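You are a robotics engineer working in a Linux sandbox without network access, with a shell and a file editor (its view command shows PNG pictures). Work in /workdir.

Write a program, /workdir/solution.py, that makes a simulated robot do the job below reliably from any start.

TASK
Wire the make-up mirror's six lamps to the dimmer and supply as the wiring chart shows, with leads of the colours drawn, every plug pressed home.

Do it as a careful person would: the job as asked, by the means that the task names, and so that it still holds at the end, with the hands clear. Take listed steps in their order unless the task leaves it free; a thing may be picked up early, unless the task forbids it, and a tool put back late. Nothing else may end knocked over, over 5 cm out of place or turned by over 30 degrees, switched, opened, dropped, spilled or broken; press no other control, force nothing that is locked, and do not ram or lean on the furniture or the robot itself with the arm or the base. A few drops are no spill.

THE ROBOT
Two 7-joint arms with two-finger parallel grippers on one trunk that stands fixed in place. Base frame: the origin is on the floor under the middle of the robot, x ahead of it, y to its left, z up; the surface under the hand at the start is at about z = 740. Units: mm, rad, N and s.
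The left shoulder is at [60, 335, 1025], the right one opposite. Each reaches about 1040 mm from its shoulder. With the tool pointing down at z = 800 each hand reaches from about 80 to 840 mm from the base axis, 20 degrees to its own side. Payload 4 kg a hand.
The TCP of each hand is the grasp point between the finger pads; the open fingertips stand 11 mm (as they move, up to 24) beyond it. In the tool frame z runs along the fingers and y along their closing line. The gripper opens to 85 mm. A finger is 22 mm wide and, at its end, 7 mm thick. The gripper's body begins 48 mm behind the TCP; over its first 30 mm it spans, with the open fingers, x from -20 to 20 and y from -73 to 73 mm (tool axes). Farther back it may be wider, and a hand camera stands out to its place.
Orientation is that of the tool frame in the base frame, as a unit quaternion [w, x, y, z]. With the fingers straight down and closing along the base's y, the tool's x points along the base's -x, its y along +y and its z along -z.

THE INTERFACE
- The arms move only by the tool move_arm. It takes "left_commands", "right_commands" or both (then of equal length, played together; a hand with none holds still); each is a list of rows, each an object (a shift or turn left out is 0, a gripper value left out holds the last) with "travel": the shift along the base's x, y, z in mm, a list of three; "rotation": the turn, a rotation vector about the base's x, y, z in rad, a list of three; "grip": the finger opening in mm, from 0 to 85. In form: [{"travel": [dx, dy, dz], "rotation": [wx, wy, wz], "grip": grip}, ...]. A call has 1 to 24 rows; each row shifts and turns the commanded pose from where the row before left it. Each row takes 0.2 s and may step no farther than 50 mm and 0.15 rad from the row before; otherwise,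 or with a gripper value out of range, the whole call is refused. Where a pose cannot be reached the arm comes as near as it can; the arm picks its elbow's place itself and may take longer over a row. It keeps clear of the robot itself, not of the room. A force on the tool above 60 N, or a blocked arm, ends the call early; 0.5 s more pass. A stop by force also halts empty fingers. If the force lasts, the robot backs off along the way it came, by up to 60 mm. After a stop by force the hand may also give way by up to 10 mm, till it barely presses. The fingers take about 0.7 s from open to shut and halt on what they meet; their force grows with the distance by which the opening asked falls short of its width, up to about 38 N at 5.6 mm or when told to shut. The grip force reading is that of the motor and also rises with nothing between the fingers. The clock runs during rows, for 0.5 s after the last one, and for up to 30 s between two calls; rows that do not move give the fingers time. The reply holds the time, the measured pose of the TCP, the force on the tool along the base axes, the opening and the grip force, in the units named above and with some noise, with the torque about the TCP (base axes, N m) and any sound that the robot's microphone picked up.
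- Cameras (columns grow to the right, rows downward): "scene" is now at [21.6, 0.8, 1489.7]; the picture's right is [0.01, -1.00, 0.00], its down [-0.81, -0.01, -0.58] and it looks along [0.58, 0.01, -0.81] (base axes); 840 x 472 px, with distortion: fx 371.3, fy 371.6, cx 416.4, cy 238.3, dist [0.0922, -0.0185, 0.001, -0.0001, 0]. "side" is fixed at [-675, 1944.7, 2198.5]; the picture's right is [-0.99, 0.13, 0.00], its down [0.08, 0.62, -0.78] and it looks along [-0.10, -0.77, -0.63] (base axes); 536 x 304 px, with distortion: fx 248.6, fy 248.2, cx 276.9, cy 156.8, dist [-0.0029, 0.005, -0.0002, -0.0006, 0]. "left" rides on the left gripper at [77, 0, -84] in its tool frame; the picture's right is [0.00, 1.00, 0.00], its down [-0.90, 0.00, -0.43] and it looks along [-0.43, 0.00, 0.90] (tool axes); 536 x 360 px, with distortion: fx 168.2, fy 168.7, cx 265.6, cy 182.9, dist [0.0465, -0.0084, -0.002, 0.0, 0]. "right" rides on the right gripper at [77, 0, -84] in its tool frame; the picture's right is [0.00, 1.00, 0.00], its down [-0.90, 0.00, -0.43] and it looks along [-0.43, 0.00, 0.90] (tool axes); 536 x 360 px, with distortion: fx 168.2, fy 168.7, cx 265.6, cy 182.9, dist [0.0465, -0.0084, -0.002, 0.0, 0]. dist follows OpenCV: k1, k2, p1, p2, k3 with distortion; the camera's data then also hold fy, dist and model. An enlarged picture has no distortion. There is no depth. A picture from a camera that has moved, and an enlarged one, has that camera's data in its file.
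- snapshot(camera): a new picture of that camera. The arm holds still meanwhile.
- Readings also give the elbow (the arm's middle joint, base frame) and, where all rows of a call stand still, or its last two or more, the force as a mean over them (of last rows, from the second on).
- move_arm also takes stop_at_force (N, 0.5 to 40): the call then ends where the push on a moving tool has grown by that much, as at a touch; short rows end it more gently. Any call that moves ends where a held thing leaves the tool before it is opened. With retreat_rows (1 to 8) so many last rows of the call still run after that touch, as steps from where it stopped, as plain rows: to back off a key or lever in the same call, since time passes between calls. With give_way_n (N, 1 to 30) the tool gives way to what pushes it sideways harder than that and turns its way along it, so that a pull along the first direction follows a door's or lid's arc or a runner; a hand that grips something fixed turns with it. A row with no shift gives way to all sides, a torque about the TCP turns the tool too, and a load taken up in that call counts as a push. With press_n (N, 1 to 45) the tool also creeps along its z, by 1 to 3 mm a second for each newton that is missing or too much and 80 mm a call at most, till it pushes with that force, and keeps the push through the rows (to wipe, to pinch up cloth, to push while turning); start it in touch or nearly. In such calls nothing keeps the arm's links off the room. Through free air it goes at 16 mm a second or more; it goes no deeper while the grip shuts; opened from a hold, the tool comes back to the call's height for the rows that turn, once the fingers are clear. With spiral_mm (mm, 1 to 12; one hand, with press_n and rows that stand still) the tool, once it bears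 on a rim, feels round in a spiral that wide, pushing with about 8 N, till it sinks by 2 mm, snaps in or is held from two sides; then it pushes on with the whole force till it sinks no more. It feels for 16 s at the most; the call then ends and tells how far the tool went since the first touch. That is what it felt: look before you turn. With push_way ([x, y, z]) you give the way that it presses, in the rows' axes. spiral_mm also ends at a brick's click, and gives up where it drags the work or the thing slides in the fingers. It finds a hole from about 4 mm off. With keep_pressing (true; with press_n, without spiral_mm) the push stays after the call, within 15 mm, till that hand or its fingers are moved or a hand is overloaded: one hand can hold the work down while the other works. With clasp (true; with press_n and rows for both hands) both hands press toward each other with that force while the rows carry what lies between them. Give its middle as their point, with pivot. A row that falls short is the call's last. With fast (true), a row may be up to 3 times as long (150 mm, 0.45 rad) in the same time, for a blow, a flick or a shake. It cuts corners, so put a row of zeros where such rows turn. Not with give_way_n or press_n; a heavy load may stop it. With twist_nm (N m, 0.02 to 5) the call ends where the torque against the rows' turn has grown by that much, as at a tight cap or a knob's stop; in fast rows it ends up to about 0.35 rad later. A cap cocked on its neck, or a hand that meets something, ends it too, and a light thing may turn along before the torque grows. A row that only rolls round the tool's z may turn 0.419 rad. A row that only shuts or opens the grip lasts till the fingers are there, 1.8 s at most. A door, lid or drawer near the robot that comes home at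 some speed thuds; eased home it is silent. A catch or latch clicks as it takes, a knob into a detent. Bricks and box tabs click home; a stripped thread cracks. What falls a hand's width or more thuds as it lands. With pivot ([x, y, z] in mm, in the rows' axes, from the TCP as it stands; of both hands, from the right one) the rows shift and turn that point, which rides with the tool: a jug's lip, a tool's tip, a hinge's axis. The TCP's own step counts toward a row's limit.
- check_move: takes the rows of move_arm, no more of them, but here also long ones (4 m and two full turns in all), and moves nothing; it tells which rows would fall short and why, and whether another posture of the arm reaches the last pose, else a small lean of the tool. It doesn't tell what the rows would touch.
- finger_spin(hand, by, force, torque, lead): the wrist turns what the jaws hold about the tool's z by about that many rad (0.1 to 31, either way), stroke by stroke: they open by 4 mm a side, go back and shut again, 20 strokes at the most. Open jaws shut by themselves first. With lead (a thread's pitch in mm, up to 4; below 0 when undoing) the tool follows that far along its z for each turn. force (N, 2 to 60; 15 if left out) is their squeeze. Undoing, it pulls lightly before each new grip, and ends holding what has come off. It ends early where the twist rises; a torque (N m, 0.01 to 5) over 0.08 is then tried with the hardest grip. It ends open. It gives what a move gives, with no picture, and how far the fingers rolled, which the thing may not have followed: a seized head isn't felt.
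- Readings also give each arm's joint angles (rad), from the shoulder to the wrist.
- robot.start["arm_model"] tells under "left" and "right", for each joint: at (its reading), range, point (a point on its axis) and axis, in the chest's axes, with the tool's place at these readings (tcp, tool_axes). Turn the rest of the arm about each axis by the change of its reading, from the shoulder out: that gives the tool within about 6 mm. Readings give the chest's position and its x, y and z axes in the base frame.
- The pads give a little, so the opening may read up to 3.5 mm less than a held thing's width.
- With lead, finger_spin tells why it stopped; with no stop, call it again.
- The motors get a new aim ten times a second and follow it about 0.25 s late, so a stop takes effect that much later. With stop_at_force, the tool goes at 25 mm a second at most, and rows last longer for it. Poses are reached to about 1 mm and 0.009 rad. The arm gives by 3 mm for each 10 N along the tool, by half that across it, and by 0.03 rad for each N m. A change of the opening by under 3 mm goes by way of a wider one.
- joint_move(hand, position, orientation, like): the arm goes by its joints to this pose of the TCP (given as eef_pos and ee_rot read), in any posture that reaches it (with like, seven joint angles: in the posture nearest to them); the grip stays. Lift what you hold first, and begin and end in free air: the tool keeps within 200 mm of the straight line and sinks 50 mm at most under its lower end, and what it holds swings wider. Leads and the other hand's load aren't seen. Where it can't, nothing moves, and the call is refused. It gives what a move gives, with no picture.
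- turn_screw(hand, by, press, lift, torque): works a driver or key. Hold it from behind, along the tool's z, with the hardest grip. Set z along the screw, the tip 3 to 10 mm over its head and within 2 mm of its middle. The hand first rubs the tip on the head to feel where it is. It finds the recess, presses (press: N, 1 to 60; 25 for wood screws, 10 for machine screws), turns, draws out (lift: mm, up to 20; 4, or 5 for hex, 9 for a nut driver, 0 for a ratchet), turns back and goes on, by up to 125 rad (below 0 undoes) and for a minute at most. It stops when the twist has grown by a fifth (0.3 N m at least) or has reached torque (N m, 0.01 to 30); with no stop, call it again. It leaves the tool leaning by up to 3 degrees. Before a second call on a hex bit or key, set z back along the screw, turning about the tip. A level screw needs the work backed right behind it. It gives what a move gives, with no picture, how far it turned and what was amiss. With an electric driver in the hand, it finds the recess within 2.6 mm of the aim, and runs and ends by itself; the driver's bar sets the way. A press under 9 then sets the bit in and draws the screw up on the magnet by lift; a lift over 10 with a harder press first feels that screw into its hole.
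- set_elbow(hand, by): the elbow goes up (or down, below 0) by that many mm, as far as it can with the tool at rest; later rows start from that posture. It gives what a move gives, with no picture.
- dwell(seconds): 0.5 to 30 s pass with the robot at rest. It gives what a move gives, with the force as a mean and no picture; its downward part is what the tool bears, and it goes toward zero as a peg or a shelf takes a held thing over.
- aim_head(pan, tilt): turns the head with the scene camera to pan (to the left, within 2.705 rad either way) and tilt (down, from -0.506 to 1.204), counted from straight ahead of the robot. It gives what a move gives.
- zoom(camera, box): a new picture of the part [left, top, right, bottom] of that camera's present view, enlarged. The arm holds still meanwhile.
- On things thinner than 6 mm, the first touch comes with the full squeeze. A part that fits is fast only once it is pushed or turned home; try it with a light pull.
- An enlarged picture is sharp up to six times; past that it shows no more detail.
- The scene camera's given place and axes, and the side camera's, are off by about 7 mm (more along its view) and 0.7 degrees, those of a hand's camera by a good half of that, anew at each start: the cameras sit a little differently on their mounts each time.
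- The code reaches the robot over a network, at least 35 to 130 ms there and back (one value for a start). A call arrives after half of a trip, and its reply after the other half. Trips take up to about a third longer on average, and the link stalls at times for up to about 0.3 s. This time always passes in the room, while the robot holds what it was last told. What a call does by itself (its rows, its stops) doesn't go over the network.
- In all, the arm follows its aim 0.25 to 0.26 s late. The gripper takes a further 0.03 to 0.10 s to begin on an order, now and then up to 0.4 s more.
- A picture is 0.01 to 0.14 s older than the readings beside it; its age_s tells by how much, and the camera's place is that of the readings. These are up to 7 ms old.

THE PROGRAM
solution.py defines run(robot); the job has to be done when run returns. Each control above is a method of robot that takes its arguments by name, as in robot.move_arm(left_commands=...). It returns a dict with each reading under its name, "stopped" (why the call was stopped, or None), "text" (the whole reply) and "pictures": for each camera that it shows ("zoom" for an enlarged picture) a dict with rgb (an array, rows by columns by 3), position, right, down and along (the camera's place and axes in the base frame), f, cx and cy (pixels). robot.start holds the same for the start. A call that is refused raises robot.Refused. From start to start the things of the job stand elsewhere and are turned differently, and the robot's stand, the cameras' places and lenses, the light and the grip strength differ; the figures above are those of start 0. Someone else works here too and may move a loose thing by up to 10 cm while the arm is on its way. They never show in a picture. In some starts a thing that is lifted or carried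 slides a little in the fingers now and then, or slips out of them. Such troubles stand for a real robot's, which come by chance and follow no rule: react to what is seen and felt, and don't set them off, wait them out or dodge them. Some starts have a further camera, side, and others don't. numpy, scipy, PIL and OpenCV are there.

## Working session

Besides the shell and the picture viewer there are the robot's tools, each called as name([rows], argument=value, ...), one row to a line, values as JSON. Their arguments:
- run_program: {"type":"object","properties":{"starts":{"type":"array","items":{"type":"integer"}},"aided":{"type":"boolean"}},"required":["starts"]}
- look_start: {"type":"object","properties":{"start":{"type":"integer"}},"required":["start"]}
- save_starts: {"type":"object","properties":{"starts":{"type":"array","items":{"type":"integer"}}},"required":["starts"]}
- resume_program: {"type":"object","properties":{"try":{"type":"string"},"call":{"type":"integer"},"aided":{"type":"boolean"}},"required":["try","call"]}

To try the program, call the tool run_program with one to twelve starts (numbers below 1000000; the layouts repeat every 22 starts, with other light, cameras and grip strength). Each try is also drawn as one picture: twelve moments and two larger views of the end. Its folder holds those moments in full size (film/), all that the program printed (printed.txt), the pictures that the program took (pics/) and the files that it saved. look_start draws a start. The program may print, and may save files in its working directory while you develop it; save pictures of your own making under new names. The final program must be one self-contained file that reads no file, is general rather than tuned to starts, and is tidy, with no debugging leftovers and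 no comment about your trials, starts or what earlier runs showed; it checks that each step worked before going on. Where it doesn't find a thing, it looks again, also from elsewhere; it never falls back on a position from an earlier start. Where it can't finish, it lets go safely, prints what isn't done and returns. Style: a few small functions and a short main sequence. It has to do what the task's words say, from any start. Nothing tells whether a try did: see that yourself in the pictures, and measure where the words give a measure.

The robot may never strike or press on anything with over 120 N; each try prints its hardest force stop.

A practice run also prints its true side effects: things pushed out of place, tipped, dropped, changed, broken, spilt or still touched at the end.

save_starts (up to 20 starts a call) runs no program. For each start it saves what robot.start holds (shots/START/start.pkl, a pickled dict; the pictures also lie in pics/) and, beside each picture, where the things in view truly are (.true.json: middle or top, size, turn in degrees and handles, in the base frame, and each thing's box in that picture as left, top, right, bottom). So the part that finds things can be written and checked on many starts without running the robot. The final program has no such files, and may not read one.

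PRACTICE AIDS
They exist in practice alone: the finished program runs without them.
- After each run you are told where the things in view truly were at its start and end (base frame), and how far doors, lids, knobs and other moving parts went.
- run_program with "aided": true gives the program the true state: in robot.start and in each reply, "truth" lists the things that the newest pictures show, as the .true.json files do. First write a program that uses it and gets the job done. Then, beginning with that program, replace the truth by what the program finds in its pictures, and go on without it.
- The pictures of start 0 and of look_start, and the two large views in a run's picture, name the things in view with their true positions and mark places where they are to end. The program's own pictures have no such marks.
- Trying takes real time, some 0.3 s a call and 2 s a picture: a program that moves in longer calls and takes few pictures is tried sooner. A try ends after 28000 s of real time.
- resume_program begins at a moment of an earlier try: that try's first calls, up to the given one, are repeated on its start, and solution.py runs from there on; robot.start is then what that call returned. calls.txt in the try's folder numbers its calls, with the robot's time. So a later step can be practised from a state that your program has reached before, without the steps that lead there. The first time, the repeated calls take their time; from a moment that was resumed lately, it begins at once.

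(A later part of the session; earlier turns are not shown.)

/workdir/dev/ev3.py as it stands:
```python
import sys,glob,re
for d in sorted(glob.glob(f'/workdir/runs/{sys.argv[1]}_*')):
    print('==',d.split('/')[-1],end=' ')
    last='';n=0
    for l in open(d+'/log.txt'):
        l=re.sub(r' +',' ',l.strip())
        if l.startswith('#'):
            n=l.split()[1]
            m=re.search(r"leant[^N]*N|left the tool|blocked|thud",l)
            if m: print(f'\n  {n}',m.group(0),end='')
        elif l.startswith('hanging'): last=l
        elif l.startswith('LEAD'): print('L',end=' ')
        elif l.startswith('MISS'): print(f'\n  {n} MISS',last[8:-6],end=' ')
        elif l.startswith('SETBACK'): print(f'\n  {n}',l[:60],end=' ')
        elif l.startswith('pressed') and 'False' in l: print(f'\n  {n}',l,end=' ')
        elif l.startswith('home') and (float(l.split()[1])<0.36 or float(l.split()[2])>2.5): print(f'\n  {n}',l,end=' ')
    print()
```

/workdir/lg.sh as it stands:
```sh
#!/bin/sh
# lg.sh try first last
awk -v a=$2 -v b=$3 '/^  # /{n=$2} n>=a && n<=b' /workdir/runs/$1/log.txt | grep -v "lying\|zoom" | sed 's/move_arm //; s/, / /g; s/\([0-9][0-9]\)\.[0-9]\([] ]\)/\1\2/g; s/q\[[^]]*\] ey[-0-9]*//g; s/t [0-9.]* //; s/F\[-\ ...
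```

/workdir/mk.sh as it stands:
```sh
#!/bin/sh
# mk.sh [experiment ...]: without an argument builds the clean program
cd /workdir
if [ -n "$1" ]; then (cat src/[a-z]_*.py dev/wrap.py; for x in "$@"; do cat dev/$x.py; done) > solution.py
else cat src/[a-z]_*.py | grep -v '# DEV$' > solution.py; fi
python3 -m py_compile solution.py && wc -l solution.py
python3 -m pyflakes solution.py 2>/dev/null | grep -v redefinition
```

run_program(starts=[103,121,1005,218], aided=true)

```text
start 103: the program ran to its end; ended at 805 s after 463 calls; force stops 0; side effects: none; picture: runs/050_start103/film.png
truly, at the start (base frame, mm): red link lead middle [736.0, 485.0, 743.0]; red barrel plug middle [738.0, 409.0, 745.0], turned 12.0 degrees; red barrel plug middle [780.0, 422.0, 745.0], turned -154.0 degrees; blue link lead middle [645.0, 485.0, 742.0]; blue barrel plug middle [574.0, 421.0, 745.0], turned -34.0 degrees; blue barrel plug middle [610.0, 396.0, 745.0], turned 145.0 degrees; white link lead middle [383.0, 374.0, 743.0]; white barrel plug middle [381.0, 302.0, 745.0], turned 12.0 degrees; white barrel plug middle [423.0, 315.0, 745.0], turned -158.0 degrees; white link lead middle [374.0, -237.0, 743.0]; white barrel plug middle [389.0, -167.0, 745.0], turned -26.0 degrees; white barrel plug middle [427.0, -189.0, 745.0], turned 145.0 degrees; white link lead middle [572.0, -244.0, 743.0]; white barrel plug middle [538.0, -181.0, 745.0], turned 15.0 degrees; white barrel plug middle [581.0, -173.0, 745.0], turned -174.0 degrees; white link lead middle [677.0, -291.0, 743.0]
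truly, at the end (base frame, mm): red link lead middle [616.0, 353.0, 840.0]; red barrel plug middle [598.0, 325.0, 786.0], turned -74.0 degrees; red barrel plug middle [658.0, 325.0, 786.0], turned 77.0 degrees; blue link lead middle [604.0, -66.0, 825.0]; blue barrel plug middle [498.0, -95.0, 786.0], turned 104.0 degrees; blue barrel plug middle [698.0, -95.0, 786.0], turned -123.0 degrees; white link lead middle [713.0, 14.0, 850.0]; white barrel plug middle [698.0, 30.0, 786.0], turned 165.0 degrees; white barrel plug middle [698.0, -15.0, 786.0], turned -153.0 degrees; white link lead middle [712.0, 125.0, 850.0]; white barrel plug middle [698.0, 110.0, 786.0], turned 164.0 degrees; white barrel plug middle [698.0, 155.0, 786.0], turned 154.0 degrees; white link lead middle [512.0, 125.0, 849.0]; white barrel plug middle [498.0, 110.0, 786.0], turned -167.0 degrees; white barrel plug middle [498.0, 155.0, 786.0], turned 153.0 degrees; white link lead middle [509.0, -3.0, 847.0]
All seven leads are plugged in.

start 121: the program ran to its end; ended at 832 s after 467 calls; force stops 0; side effects: none; picture: runs/050_start121/film.png
truly, at the start (base frame, mm): red link lead middle [793.0, 363.0, 743.0]; red barrel plug middle [801.0, 287.0, 745.0], turned 17.0 degrees; red barrel plug middle [841.0, 304.0, 745.0], turned -150.0 degrees; blue link lead middle [568.0, 471.0, 742.0]; blue barrel plug middle [589.0, 378.0, 745.0], turned 26.0 degrees; blue barrel plug middle [628.0, 397.0, 745.0], turned -155.0 degrees; white link lead middle [500.0, 442.0, 743.0]; white barrel plug middle [471.0, 377.0, 745.0], turned -11.0 degrees; white barrel plug middle [514.0, 372.0, 745.0], turned 179.0 degrees; white link lead middle [334.0, -211.0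, 743.0]; white barrel plug middle [331.0, -140.0, 745.0], turned -11.0 degrees; white barrel plug middle [374.0, -152.0, 745.0], turned 159.0 degrees; white link lead middle [543.0, -318.0, 743.0]; white barrel plug middle [514.0, -253.0, 745.0], turned 10.0 degrees; white barrel plug middle [558.0, -248.0, 745.0], turned -179.0 degrees; white link lead middle [636.0, -325.0, 743.0]
truly, at the end (base frame, mm): red link lead middle [616.0, 303.0, 839.0]; red barrel plug middle [598.0, 275.0, 786.0], turned -79.0 degrees; red barrel plug middle [658.0, 276.0, 786.0], turned 88.0 degrees; blue link lead middle [605.0, -117.0, 827.0]; blue barrel plug middle [498.0, -145.0, 786.0], turned 105.0 degrees; blue barrel plug middle [698.0, -146.0, 786.0], turned -135.0 degrees; white link lead middle [716.0, 87.0, 848.0]; white barrel plug middle [698.0, 105.0, 786.0], turned 167.0 degrees; white barrel plug middle [698.0, 60.0, 786.0], turned 166.0 degrees; white link lead middle [710.0, -48.0, 851.0]; white barrel plug middle [698.0, -65.0, 786.0], turned -171.0 degrees; white barrel plug middle [698.0, -20.0, 786.0], turned 150.0 degrees; white link lead middle [513.0, 77.0, 849.0]; white barrel plug middle [498.0, 60.0, 786.0], turned -165.0 degrees; white barrel plug middle [498.0, 106.0, 786.0], turned 161.0 degrees; white link lead middle [508.0, -52.0, 850.0]
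Setback from 6 IN to 5 OUT: the plug slipped out of the left hand
Setback from supply OUT to dimmer IN: stopped in row 8 (left hand): the held thing left the tool; the commanded pose is now the measured one
All seven leads are plugged in.

start 1005: the program ran to its end; ended at 808 s after 451 calls; force stops 0; side effects: none; picture: runs/050_start1005/film.png
truly, at the start (base frame, mm): red link lead middle [737.0, 485.0, 743.0]; red barrel plug middle [738.0, 408.0, 745.0], turned 12.0 degrees; red barrel plug middle [780.0, 422.0, 745.0], turned -154.0 degrees; blue link lead middle [645.0, 485.0, 742.0]; blue barrel plug middle [574.0, 421.0, 745.0], turned -34.0 degrees; blue barrel plug middle [610.0, 396.0, 745.0], turned 145.0 degrees; white link lead middle [383.0, 374.0, 743.0]; white barrel plug middle [381.0, 302.0, 745.0], turned 12.0 degrees; white barrel plug middle [423.0, 315.0, 745.0], turned -158.0 degrees; white link lead middle [374.0, -237.0, 743.0]; white barrel plug middle [389.0, -168.0, 745.0], turned -26.0 degrees; white barrel plug middle [427.0, -190.0, 745.0], turned 145.0 degrees; white link lead middle [572.0, -244.0, 743.0]; white barrel plug middle [538.0, -181.0, 745.0], turned 15.0 degrees; white barrel plug middle [581.0, -173.0, 745.0], turned -174.0 degrees; white link lead middle [677.0, -291.0, 743.0]
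truly, at the end (base frame, mm): red link lead middle [616.0, 351.0, 841.0]; red barrel plug middle [598.0, 325.0, 786.0], turned -76.0 degrees; red barrel plug middle [658.0, 325.0, 786.0], turned 77.0 degrees; blue link lead middle [604.0, -66.0, 824.0]; blue barrel plug middle [498.0, -95.0, 786.0], turned 102.0 degrees; blue barrel plug middle [698.0, -95.0, 786.0], turned -123.0 degrees; white link lead middle [714.0, 14.0, 849.0]; white barrel plug middle [698.0, 30.0, 786.0], turned 167.0 degrees; white barrel plug middle [698.0, -15.0, 786.0], turned -145.0 degrees; white link lead middle [710.0, 126.0, 851.0]; white barrel plug middle [698.0, 110.0, 786.0], turned 164.0 degrees; white barrel plug middle [698.0, 155.0, 786.0], turned 160.0 degrees; white link lead middle [512.0, 125.0, 848.0]; white barrel plug middle [498.0, 110.0, 786.0], turned -166.0 degrees; white barrel plug middle [498.0, 156.0, 786.0], turned 161.0 degrees; white link lead middle [482.0, 7.0, 850.0]
Setback from 2 OUT to 3 IN: stopped in row 8 (right hand): the held thing left the tool; the commanded pose is now the measured one
All seven leads are plugged in.

start 218: the program ran to its end; ended at 789 s after 452 calls; force stops 0; side effects: none; picture: runs/050_start218/film.png
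truly, at the start (base frame, mm): red link lead middle [730.0, 374.0, 743.0]; red barrel plug middle [690.0, 309.0, 745.0], turned -21.0 degrees; red barrel plug middle [733.0, 298.0, 745.0], turned 173.0 degrees; blue link lead middle [582.0, 413.0, 742.0]; blue barrel plug middle [595.0, 318.0, 745.0], turned 22.0 degrees; blue barrel plug middle [636.0, 334.0, 745.0], turned -159.0 degrees; white link lead middle [354.0, 326.0, 743.0]; white barrel plug middle [362.0, 255.0, 745.0], turned 19.0 degrees; white barrel plug middle [402.0, 273.0, 745.0], turned -150.0 degrees; white link lead middle [375.0, -212.0, 743.0]; white barrel plug middle [330.0, -158.0, 745.0], turned 26.0 degrees; white barrel plug middle [370.0, -141.0, 745.0], turned -163.0 degrees; white link lead middle [496.0, -346.0, 743.0]; white barrel plug middle [474.0, -278.0, 745.0], turned 4.0 degrees; white barrel plug middle [518.0, -279.0, 745.0], turned 175.0 degrees; white link lead middle [572.0, -372.0, 743.0]
truly, at the end (base frame, mm): red link lead middle [639.0, 226.0, 855.0]; red barrel plug middle [658.0, 225.0, 786.0], turned 163.0 degrees; red barrel plug middle [598.0, 226.0, 786.0], turned -138.0 degrees; blue link lead middle [605.0, -166.0, 828.0]; blue barrel plug middle [498.0, -195.0, 786.0], turned 104.0 degrees; blue barrel plug middle [698.0, -195.0, 786.0], turned -125.0 degrees; white link lead middle [712.0, -81.0, 841.0]; white barrel plug middle [698.0, -70.0, 786.0], turned 168.0 degrees; white barrel plug middle [698.0, -115.0, 786.0], turned -152.0 degrees; white link lead middle [712.0, 24.0, 850.0]; white barrel plug middle [698.0, 10.0, 786.0], turned 166.0 degrees; white barrel plug middle [698.0, 55.0, 786.0], turned 145.0 degrees; white link lead middle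 [511.0, 23.0, 848.0]; white barrel plug middle [498.0, 10.0, 786.0], turned -164.0 degrees; white barrel plug middle [498.0, 55.0, 786.0], turned 153.0 degrees; white link lead middle [509.0, -104.0, 847.0]
All seven leads are plugged in.
```

```bash
cd /workdir; ./lg.sh 050_start218 72 88 190; for r in 050_start103 050_start121 050_start1005 050_start218; do echo $r; ./lg.sh $r 0 2000 260 | grep -A3 "pressed" | grep "L \[.*R \[" | grep "w2[0-9]" | tr '\n' ';'; echo;  ./lg.sh $r 0 2000 260 | grep "stop_at_force': 18" | sed 's/.*F\[\([^]]*\)\].*row \([0-9]*\).*/\1 r\2/; s/.*row \([0-9]*\).*/r\1/' | cut -c1-70| tr '\n' ';'; echo; grep "SEAT" runs/$r/log.txt | awk '{printf "%s/%s ", $2, $3}'; echo; done; python3 dev/ev3.py 050
```

```text
 hanging [-0.21 -0.47 -0.03] [-0.12 0.2 0.97] 0.73 0.66 gap 0
 # 73 L [349 0.5 890] w10 
 watch [-2. 0.2 0.6] [-1. -0.8 -0.4]
 # 74 L [350 53 953] w10 R [348 -55 952] w10 
 INHAND left [-0.5 -0.4 0.8 0.6] t 121.50
 # 75 L [699 -53 951] w10 R [699 -133 951] w10 
 # 76 L [698 -56 847] w10 R [697 -126 847] w10 
 # 77 L [698 -64 823] w10 
 # 78 L [699 -64 824] w10 
 # 79 L [701 -63 818] w10 {'stop_at_force': 3} ["stopped in row 12 (left hand): the force on the tool changed by as much as was asked; the commanded pose now lies on the row's line as far al
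 dab 0 -0.97
 # 80 L [697 -62 809] w10 {'press_n': 18} ['the left tool went since the first touch: [-3.1 0.9 -9.2]' 'heard: snap' 'stopped in row 4 (left hand): it sank and bears again or is held from tw
 pressed [-1.41 1.15 -8.3 ] True
 # 81 L [698 -62 809] w10 {'stop_at_force': 18} ["stopped in row 14 (left hand): the force on the tool changed by as much as was asked; the commanded pose now lies on the row's line as far a
 # 82 L [697 -63 808] w24 
 # 83 R [698 -122 824] w10 
 # 84 R [699 -120 824] w10 
 # 85 R [698 -120 816] w10 {'stop_at_force': 3} ["stopped in row 10 (right hand): the force on the tool changed by as much as was asked; the commanded pose now lies on the row's line as far 
 dab 0 0.56
 # 86 R [698 -120 807] w10 {'press_n': 18} ['the right tool went since the first touch: [-0.6 -0.5 -6.8]' 'heard: snap' 'stopped in row 4 (right hand): it sank and bears again or is held fro
 pressed [-1.09 0.73 -9.48] True
 # 87 R [697 -120 807] w10 {'stop_at_force': 18} ["stopped in row 13 (right hand): the force on the tool changed by as much as was asked; the commanded pose now lies on the row's line as far
 # 88 R [698 -120 807] w24 
050_start103
 # 87 L [699 64 840] w23 R [698 -50 841] F[-0.7 -0.3 2.0] w23 ; # 146 L [696 189 844] w23 R [679 79 839] w24 ; # 204 L [500 194 842] w23 R [499 73 843] w23 ; # 264 L [515 60 845] w23 R [498 -51 841] w23 ; # 327 L [516 -60 841] w23 R [699 -136 836] w23 ; # 385 L [660 362 841] w23 R [598 288 842] w23 ; # 444 L [500 362 841] w24 R [514 205 843] w24 ;
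r12;r13;r13;r13;r10;r10;r10;-1.3 -0.3 2.2 r11;r11;r12;r11;r15;r9;r14;
786.00/0 786.00/0 786.00/1 786.00/1 786.00/1 786.00/0 786.00/1 786.00/1 786.00/1 786.00/0 
050_start121
 # 85 L [698 15 844] w24 R [698 -97 841] w24 ; # 151 L [697 142 842] w24 R [681 30 842] w24 ; # 206 L [501 141 845] w24 R [497 27 842] w24 ; # 261 L [516 11 843] w23 R [500 -99 842] w24 ; # 321 L [515 -115 845] w24 R [697 -184 838] w24 ; # 391 L [660 312 843] w23 R [597 242 844] w24 ; # 447 L [495 312 843] w24 R [514 156 843] w24 ;
-0.4 0.1 2.0 r14;r13;r13;r14;r10;0.2 0.4 2.3 r12;r11;r10;r12;r12;r11;r15;r9;r13;
786.00/3 786.00/1 786.00/1 786.00/2 786.00/0 786.00/0 786.00/1 786.00/0 786.00/1 786.00/2 
050_start1005
 # 83 L [698 66 842] w24 R [698 -51 844] w24 ; # 138 L [697 190 842] w24 R [680 78 841] w24 ; # 193 L [496 189 844] w24 R [498 72 841] w24 ; # 265 L [516 60 844] w23 R [500 -54 840] w24 ; # 324 L [516 -61 841] w24 R [698 -139 838] w24 ; # 378 L [657 360 842] w24 R [597 286 841] w24 ; # 433 L [500 361 844] w24 R [517 204 842] w24 ;
r13;r13;r12;r14;r10;r11;r11;r11;r11;-0.5 -0.7 2.0 r13;r12;r16;r9;r14;
786.00/2 786.00/1 786.00/1 786.00/0 786.00/0 786.00/1 786.00/1 786.00/1 786.00/0 786.00/0 
050_start218
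 # 89 L [697 -35 843] w24 R [697 -149 842] w24 ; # 144 L [698 90 842] w24 R [680 -20 840] w24 ; # 203 L [497 92 843] w24 R [498 -26 841] w24 ; # 261 L [516 -38 844] w24 R [498 -150 842] w24 ; # 320 L [518 -163 840] w24 R [697 -235 838] w24 ; # 376 L [658 261 840] w24 R [599 186 840] w24 ; # 432 L [496 259 843] w24 R [515 106 843] w24 ;
r14;r13;r13;r13;r9;r10;r12;r10;r13;r12;r12;r14;r9;r12;
786.00/0 786.00/1 786.00/1 786.00/0 786.00/0 786.00/0 786.00/0 786.00/2 786.00/2 786.00/0 
== 050_start1005 L L L L 
  210 left the tool
  210 SETBACK stopped in row 8 (right hand): the held thing left t L L L 
== 050_start103 L L L L L L L 
== 050_start121 L L 
  127 SETBACK the plug slipped out of the left hand L L L L 
  336 left the tool
  336 SETBACK stopped in row 8 (left hand): the held thing left th L 
== 050_start218 L L L L L L L 
```

```bash
cd /workdir; ./mk.sh; awk 'length>120' solution.py; grep -n "DEV\|[^.]log(\|keep(\|open(\|pickle\|truth" solution.py; python3 -m pyflakes solution.py 2>&1 | head; python3 -c "import solution"; sed -n '82,232p' solution.py
```

```text
1066 solution.py
python3.13: No module named pyflakes


# ---------------------------------------------------------------- geometry

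def unit(v):
    v = np.asarray(v, float)
    return v / np.linalg.norm(v, axis=-1, keepdims=True)


def turn(rotvec):
    return Rotation.from_rotvec(rotvec).as_matrix()


def heading(angle):
    return np.array([np.cos(angle), np.sin(angle), 0.0])


def bearing(v):
    return np.arctan2(v[1], v[0])


def nearest_angle(angle, to):
    return to + (angle - to + np.pi) % (2 * np.pi) - np.pi


def middle(plug):
    return plug.tip + MIDDLE * plug.axis


def ring_of(plug):
    """The top of a plug's body, which shows well from any side."""
    return plug.tip + BODY * plug.axis


def times_among(plug, others):
    return sum(np.linalg.norm(middle(plug) - middle(other)) < 9 for other in others)


def plug_about(point, axis, from_tip=MIDDLE):
    return Plug(point - from_tip * axis, axis)


# ------------------------------------------------------------------ seeing

class View:
    """An enlarged picture, with its camera corrected for how it sits on its mount."""

    def __init__(self, picture, mount):
        axes = np.array([picture[key] for key in ("right", "down", "along")])
        self.origin = picture["position"] + mount[:3] @ axes
        self.axes = turn(-mount[3:]) @ axes
        self.f, self.centre = picture["f"], np.array([picture["cx"], picture["cy"]])
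        self.picture, self.rgb = picture, picture["rgb"]
        self.cache = {}

    def project(self, points):
        local = (points - self.origin) @ self.axes.T
        return self.f * local[..., :2] / local[..., 2:] + self.centre

    def scale(self, point):
        """Pixels to the mm at a point."""
        return self.f / ((point - self.origin) @ self.axes[2])

    def shows(self, points, margin=0):
        pixel = self.project(points)
        return np.all((pixel > margin) & (pixel < np.array(self.rgb.shape[1::-1]) - margin), axis=-1)

    def tones(self, blur=0.8):
        """Smoothed log colours, in which a shadow only adds a constant."""
        if blur not in self.cache:
            self.cache[blur] = np.log(blurred(self.rgb.astype(np.float32), blur) + 20)
        return self.cache[blur]

    def sample(self, points, blur=0.8):
        """The tones at a two-dimensional array of points."""
        pixels = self.project(points).astype(np.float32)
        return cv2.remap(self.tones(blur), pixels, None, cv2.INTER_LINEAR, borderMode=cv2.BORDER_REPLICATE)

    def onto(self, points, anchor, normal=UP):
        """Where the lines of sight through some points meet a plane."""
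        sights = points - self.origin
        return self.origin + sights * ((anchor - self.origin) @ normal / (sights @ normal))[..., None]


def grid(centre, half, step, ways=np.eye(3)[:2]):
    """Points in rows and columns round a centre, level unless two other ways are given."""
    rows, columns = (np.arange(-round(h / step), round(h / step) + 1) * step for h in np.broadcast_to(half, 2))
    return centre + rows[:, None, None] * ways[0] + columns[None, :, None] * ways[1]


def blurred(image, size):
    return cv2.GaussianBlur(image, (0, 0), size)


def blobs(image, size):
    return blurred(image, size) - blurred(image, 2.7 * size)


def peak(scores):
    return np.unravel_index(scores.argmax(), scores.shape)


def outline(plug, eye):
    """Points on the edges that a plug shows to the eye, and the outward way at each."""
    sight = unit(middle(plug) - eye)
    across = unit(np.cross(plug.axis, sight))
    toward = np.cross(plug.axis, across)
    end_on, side_on = plug.axis @ sight, -toward @ sight
    sides = [(s, BODY_R) for s in np.linspace(BARREL + 1.5, BODY - 1.5, round(3 + 8 * side_on))]
    sides += [(s, np.interp(s, (BODY, SLEEVE), SLEEVE_R)) for s in (37, 39, 41)]
    sides += [(s, BARREL_R) for s in (3, 4.2, 5.4) if (BARREL - s) * side_on > -BODY_R * end_on]
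    # A rim: its distance from the tip, its radius, and angles round it that are negative toward the tip.
    rims = [(BARREL, BODY_R, (-0.55, -0.7, -0.85, -1.15, -1.43)), (BODY, BODY_R, (0.5, 0.65))]
    if plug.axis[2] > 0.5:  # lit from above, the steps of an upright plug are bright rings
        rims += [(BODY, BODY_R, -np.linspace(0.2, 1.4, 5)), (BODY + 0.5, SLEEVE_R[0], (-0.4, -0.85, -1.3)),
                 (SLEEVE, SLEEVE_R[1], (-0.6, -1.2))]
    flip = np.copysign(1, end_on)
    half = [(s, r, 0, 1, 0) for s, r in sides]
    half += [(s, r * np.cos(a), r * np.sin(a) * flip, abs(end_on) * np.cos(a), np.sin(a))
             for s, r, angles in rims for a in angles]
    half += [(BARREL_R * (1 - side_on * np.cos(a)), BARREL_R * np.sin(a), -BARREL_R * end_on * np.cos(a),
              np.sin(a), -np.cos(a)) for a in (0.3, 0.9)]
    rows = np.vstack([half, np.array(half) * (1, -1, 1, -1, 1)])
    return plug.tip + rows[:, :3] @ (plug.axis, across, toward), unit(rows[:, 3:] @ (across, np.cross(sight, across)))


def match_plug(view, guesses, radius, step=0.5):
    """The guess that fits the picture best when shifted across the line of sight, so shifted, after its score."""
    centre = np.mean([middle(guess) for guess in guesses], axis=0)
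    first = unit(np.cross(centre - view.origin, view.axes[0]))
    ways = np.array([first, unit(np.cross(centre - view.origin, first))])
    border = round(34 / step)
    screen = grid(centre, radius + border * step, step, ways)
    tones = view.sample(screen, blur=max(0.7, round(0.35 * view.scale(centre), 1)))
    slopes = np.gradient(tones, step, axis=0) + 1j * np.gradient(tones, step, axis=1)
    steepness = np.linalg.norm(slopes, axis=2)
    edges = (slopes ** 2).sum(2) / (steepness + 0.03) ** 2 * view.shows(screen)
    size = len(screen) - 2 * border
    best = (-1.0, None)
    for guess in guesses:
        points, outward = outline(guess, view.origin)
        points = view.onto(points, centre, centre - view.origin)
        corners = np.rint((points - centre) @ ways.T / step).astype(int) + border
        weights = ((outward @ ways.T @ (1, -1j)) ** 2).astype(np.complex64)
        scores = sum((w * edges[i:i + size, j:j + size]).real for w, (i, j) in zip(weights, corners)) / len(points)
        if scores.max() > best[0]:
            i, j = peak(scores)
            best = (scores.max(), Plug(guess.tip + screen[i + border, j + border] - centre, guess.axis))
    return best
```

```bash
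cd /workdir; grep -v "# DEV" src/d_mirror.py; grep -v "# DEV" src/e_plugs.py
```

```text
# ------------------------------------------------------ finding the mirror

class Mirror(namedtuple("Mirror", "centre yaw chart", defaults=[None])):
    """The mirror's place and turn, and the middle of the wiring chart in its frame."""

    def to_base(self, points):
        return self.centre + np.asarray(points) @ turn(self.yaw * UP).T

    def clear_of(self, points):
        """Which points lie beside the mirror, the dimmer and the supply."""
        x, y, _ = np.moveaxis((points - self.centre) @ turn(self.yaw * UP), -1, 0)
        return (abs(x) > 145) | (abs(y) > 205) & (abs(y - 255) > 30)

    def sockets(self, names=SOCKETS):
        return self.to_base([(*SOCKETS[name], 0) for name in names])


def find_bulbs(view, step=3.0):
    """The mirror's rough place, from the six bright balls of its lamps; None if they don't show."""
    plan = grid(BENCH + (SOCKET_HEIGHT + BULBS[0, 2]) * UP, (420, 600), step)
    spots = np.minimum(blobs(view.sample(plan).min(2), 9 / step), 0.45) * view.shows(plan)
    best = (0.25, None)
    for yaw in np.radians(np.arange(-40, 41)):
        offsets = np.rint(BULBS @ turn(yaw * UP).T / step).astype(int)
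        scores = np.mean([np.roll(spots, -offset[:2], (0, 1)) for offset in offsets], axis=0)
        if scores.max() > best[0]:
            best = (scores.max(), Mirror(plan[peak(scores)] - BULBS[0, 2] * UP, yaw))
    return best[1]


def find_chart(view, mirror):
    """The middle of the chart, whose lower part shows pale against the wood behind it."""
    strip = grid(CHART_AT - 110 * CHART_WAYS[1], (450, 15), 1, CHART_WAYS)
    paleness = view.sample(mirror.to_base(strip))[..., 2].max(1)
    contrast = uniform_filter(paleness - paleness.mean(), 2 * CHART_HALF[0], mode="constant")
    if contrast.max() < 0.08:
        raise Setback("the chart doesn't show")
    return CHART_AT + strip[contrast.argmax(), 0] * (0, 1, 0)


def hole_scores(view, centre, radius=36, step=0.2):
    """Points round a centre, and how much each looks like an empty socket: a dark hole in a bright ring."""
    r = np.linalg.norm(grid(0, 6, step), axis=2).astype(np.float32)
    pattern = blurred(np.clip((r - 2.8) / 0.5, 0, 1) + 0.5 * np.exp(-((r - 3.6) / 0.4) ** 2), 0.4 / step)
    grey = view.sample(grid(centre, radius + 6, step), blur=0.4).mean(2)
    scores = cv2.matchTemplate(grey, pattern, cv2.TM_CCOEFF_NORMED, mask=np.float32((r > 1.5) & (r < 5.6)))
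    return grid(centre, radius, step), np.where(abs(scores) <= 1, scores, 0)


def sight_sockets(view, mirror):
    """The numbers and the pixels of the sockets that show, all shifted alike from where they are expected."""
    sockets = mirror.sockets()
    numbers = np.flatnonzero(view.shows(sockets, 10) & (unit(view.origin - sockets)[:, 2] > 0.45))
    maps = [hole_scores(view, sockets[number]) for number in numbers]
    sightings = []
    if maps:
        shift = peak(blurred(sum(np.maximum(scores - 0.6, 0) for _, scores in maps), 30))
        for number, (points, scores) in zip(numbers, maps):
            scores = scores * (np.linalg.norm(points - points[shift], axis=2) < 14)
            if scores.max() > 0.75:
                sightings.append((number, view.project(points[peak(scores)])))
    return [np.array(column) for column in zip(*sightings)] if len(sightings) >= 3 else None


def adjust(rig, mirror, sightings):
    """Solve for the mirror's place and the cameras' mounts together; gives the mirror and the typical miss."""
    def misses(values):
        sockets, mounts = Mirror(values[:3], values[3]).sockets(), dict(zip(CAMERAS, values[4:].reshape(3, 6)))
        parts = [mount * np.repeat((0.015, 6), 3) for mount in mounts.values()]
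        parts.append([0.06 * (values[2] - BENCH[2] - SOCKET_HEIGHT)])  # the head alone can't tell the height
        for camera, picture, numbers, pixels in sightings:
            view = View(picture, mounts[camera])
            parts.append(((view.project(sockets[numbers]) - pixels).T / view.scale(sockets[numbers])).ravel())
        return np.concatenate(parts)

    start = np.r_[mirror.centre, mirror.yaw, np.ravel([rig.mounts[camera] for camera in CAMERAS])]
    fit = least_squares(misses, start, loss="soft_l1", f_scale=0.5, x_scale="jac")
    rig.mounts = dict(zip(CAMERAS, fit.x[4:].reshape(3, 6)))
    return Mirror(fit.x[:3], fit.x[3]), np.median(abs(fit.fun))


def measure_mirror(rig):
    """Find the mirror with the head, then sight its sockets from several sides with each hand."""
    rig.park()
    mirror = find_bulbs(rig.overlook(BENCH, 330, by_hand=False)) or find_bulbs(rig.overlook(BENCH, 330, by_hand=True))
    if mirror is None:
        raise Setback("the mirror doesn't show")
    sightings = []

    def sight(camera, spot, half):
        view = rig.look(camera, mirror.to_base(spot), half)
        found = sight_sockets(view, mirror)
        if found:
            sightings.append((camera, view.picture, *found))

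    for y in (-60, 150):
        sight("scene", (0, y, 0), 125)
    mirror, _ = adjust(rig, mirror, sightings)
    for hand, side in SIDE.items():
        for facing, toward, lean in SIGHTING_POSES:
            pose = Pose(0, side * facing, lean * heading(side * toward))
            spot = np.array([-40, 30 * side, 0])
            eye = mirror.to_base(spot) + 240 * unit(UP - pose.axes @ CAMERA_ALONG)
            pose = pose.shifted(eye - pose.axes @ CAMERA_AT)
            rig.move({hand: pose.raised(hand, pose.at[2])}, rest=4)
            sight(hand, spot, 170)
            mirror, miss = adjust(rig, mirror, sightings)
        rig.park()
    seen_by = [sighting[0] for sighting in sightings]
    if miss > 0.8 or "scene" not in seen_by or min(map(seen_by.count, SIDE)) < 3:
        raise Setback("the sockets don't show clearly")
    return mirror._replace(chart=find_chart(rig.look("scene", mirror.to_base(CHART_AT), 330), mirror))


# ------------------------------------------------------- finding the plugs

def colour_of(view, plug):
    """How cleanly a lying plug and the start of its lead stand out from the wood round them, and in what colour."""
    ways = np.array([plug.axis, unit(np.cross(plug.axis, middle(plug) - view.origin))])
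    on = [(s, 0) for s in (*range(13, 43, 3), *range(44, 50))]
    off = [*product(range(0, 46, 5), (-9.5, 9.5)), *product(range(-7, -1), [0])]
    tones = view.sample(plug.tip + np.array([on + off]) @ ways)[0]
    on, off = np.split(tones @ np.array([(1, -1, 0), (-1, 0, 1), (0.1, 0.1, 0.1)]).T, [len(on)])
    body, wood = np.median(on[:7], axis=0), np.median(off, axis=0)
    redder, bluer, brighter = contrast = body - wood
    likeness = [np.mean(abs((part - body) @ contrast) < 0.55 * contrast @ contrast) for part in (on, off)]
    colours = {"red": redder > 0.3, "blue": bluer > 0.6 and body[1] > 0.4, "white": bluer > 0.1 and brighter > -0.1}
    return likeness[0] - likeness[1], next((colour for colour in colours if colours[colour] and wood[1] < -0.15), None)


def lying_plug(view, centre, radius):
    """The plug that lies near a point, and its colour, which is None if there is no plug."""
    _, rough = match_plug(view, [plug_about(centre, heading(a)) for a in np.radians(range(0, 180, 6))], radius, 0.6)
    centre, fits = view.onto(middle(rough), centre), []
    for axis in (rough.axis, -rough.axis):
        guesses = [plug_about(centre, heading(bearing(axis) + by)) for by in np.linspace(-0.12, 0.12, 9)]
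        edges, plug = match_plug(view, guesses, 4, 0.4)
        plug = plug_about(view.onto(middle(plug), centre), plug.axis)
        likeness, colour = colour_of(view, plug)
        fits.append((edges + likeness, plug, colour if edges > 0.47 and edges + likeness > 1.22 else None))
    return max(fits, key=lambda fit: fit[0])[1:]


def survey(view, mirror, centre, colour):
    """The plugs of a colour that lie on the bench round a point, each with how much else lies close beside it."""
    plan = grid(centre, (220, 340), 1.0)
    tones = view.sample(plan)
    odd = tones - cv2.medianBlur(np.uint8((tones - 2.9) * 90), 61) / 90 - 2.9
    odd = np.linalg.norm(odd - np.minimum(odd.mean(2, keepdims=True), 0), axis=2) * view.shows(plan, 15)
    spots = blobs(np.minimum(odd, 0.6), 4.5) * mirror.clear_of(plan)
    rows, columns = np.nonzero((spots == maximum_filter(spots, 13)) & (spots > 0.04))
    found = []
    for k in np.argsort(-spots[rows, columns])[:40]:
        plug, its_colour = lying_plug(view, plan[rows[k], columns[k]], 12)
        if its_colour == colour and not times_among(plug, [other for other, _ in found]):
            along, aside = (abs((plan - middle(plug)) @ way) for way in (plug.axis, np.cross(UP, plug.axis)))
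            found.append((plug, np.mean(odd[(along < 16) & (aside > 8) & (aside < 26)] > 0.2)))
    return found


def search_bench(rig, mirror, spots, colour, but=()):
    """Survey round some spots with the head, and with a hand's camera if that shows no plug of the colour."""
    for by_hand in (False, True):
        found = [pair for spot in spots for pair in survey(rig.overlook(spot, 190, by_hand), mirror, spot, colour)]
        found = [(plug, clutter) for plug, clutter in found if not times_among(plug, but)]
        if found:
            return found
    raise Impasse(f"no {colour} plug shows")


def triangulate(views, plug):
    """Refine a plug's place from two views; gives the plug and how well it fits each.

    Each view tells a line of sight to the ring, and a plane through that line in which the axis lies.
    """
    ring, axis = ring_of(plug), plug.axis
    for most, radius, step in ((0.7, 8, 0.5), (0.2, 3, 0.3), (0.06, 1.5, 0.2)):
        scores, normals, rows, wanted = [], [], [], []
        for view in views:
            across = unit(np.cross(axis, ring - view.origin))
            guesses = [plug_about(ring, unit(axis + by * across), BODY) for by in np.linspace(-most, most, 21)]
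            score, seen = match_plug(view, guesses, radius, step)
            sight = unit(ring_of(seen) - view.origin)
            scores.append(score)
            normals.append(np.cross(seen.axis, sight))
            rows.append(np.eye(3) - np.outer(sight, sight))
            wanted.append(rows[-1] @ view.origin)
        ring, axis = np.linalg.solve(sum(rows), sum(wanted)), unit(np.cross(*normals))
        axis *= np.sign(axis[2])
    return plug_about(ring, axis, BODY), scores


def hanging_plug(views, expected, radius):
    """The plug that hangs about as expected: sought in one of two views, then along that line of sight in the other."""
    def match_near(view, ring, radius):
        axes = unit(grid(expected.axis, 0.36, 0.12)).reshape(-1, 3)
        return match_plug(view, [plug_about(ring, axis, BODY) for axis in axes], radius)

    fits = []
    for first, second in (views, views[::-1]):
        ring = ring_of(match_near(first, ring_of(expected), radius)[1])
        spots = ring + np.outer(np.arange(-radius, radius, 10), unit(ring - first.origin))
        _, rough = max((match_near(second, spot, 6) for spot in spots), key=lambda match: match[0])
        fits.append(triangulate(views, rough))
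    plug, scores = max(fits, key=lambda fit: sum(fit[1]))
    if min(scores) < 0.3 or sum(scores) < 0.85 or plug.axis @ expected.axis < 0.88:
        raise Miss("no plug shows hanging tip down")
    return plug


def looks_home(view, socket):
    """Whether a plug stands in a socket with its barrel all the way in."""
    seated = Plug(socket - BARREL * UP, UP)
    score, plug = match_plug(view, [seated], 4, 0.25)
    proud = view.onto(middle(plug), socket, (socket - view.origin) * (1, 1, 0))[2] - middle(seated)[2]
    return score > 0.33 and proud < 1.8
```

```bash
cd /workdir; cp solution.py clean_v7.py; rm -rf src_v7; cp -r src src_v7; md5sum solution.py
```

```text
7348d8a8651e6cf82eee0584b4d72679  solution.py
```

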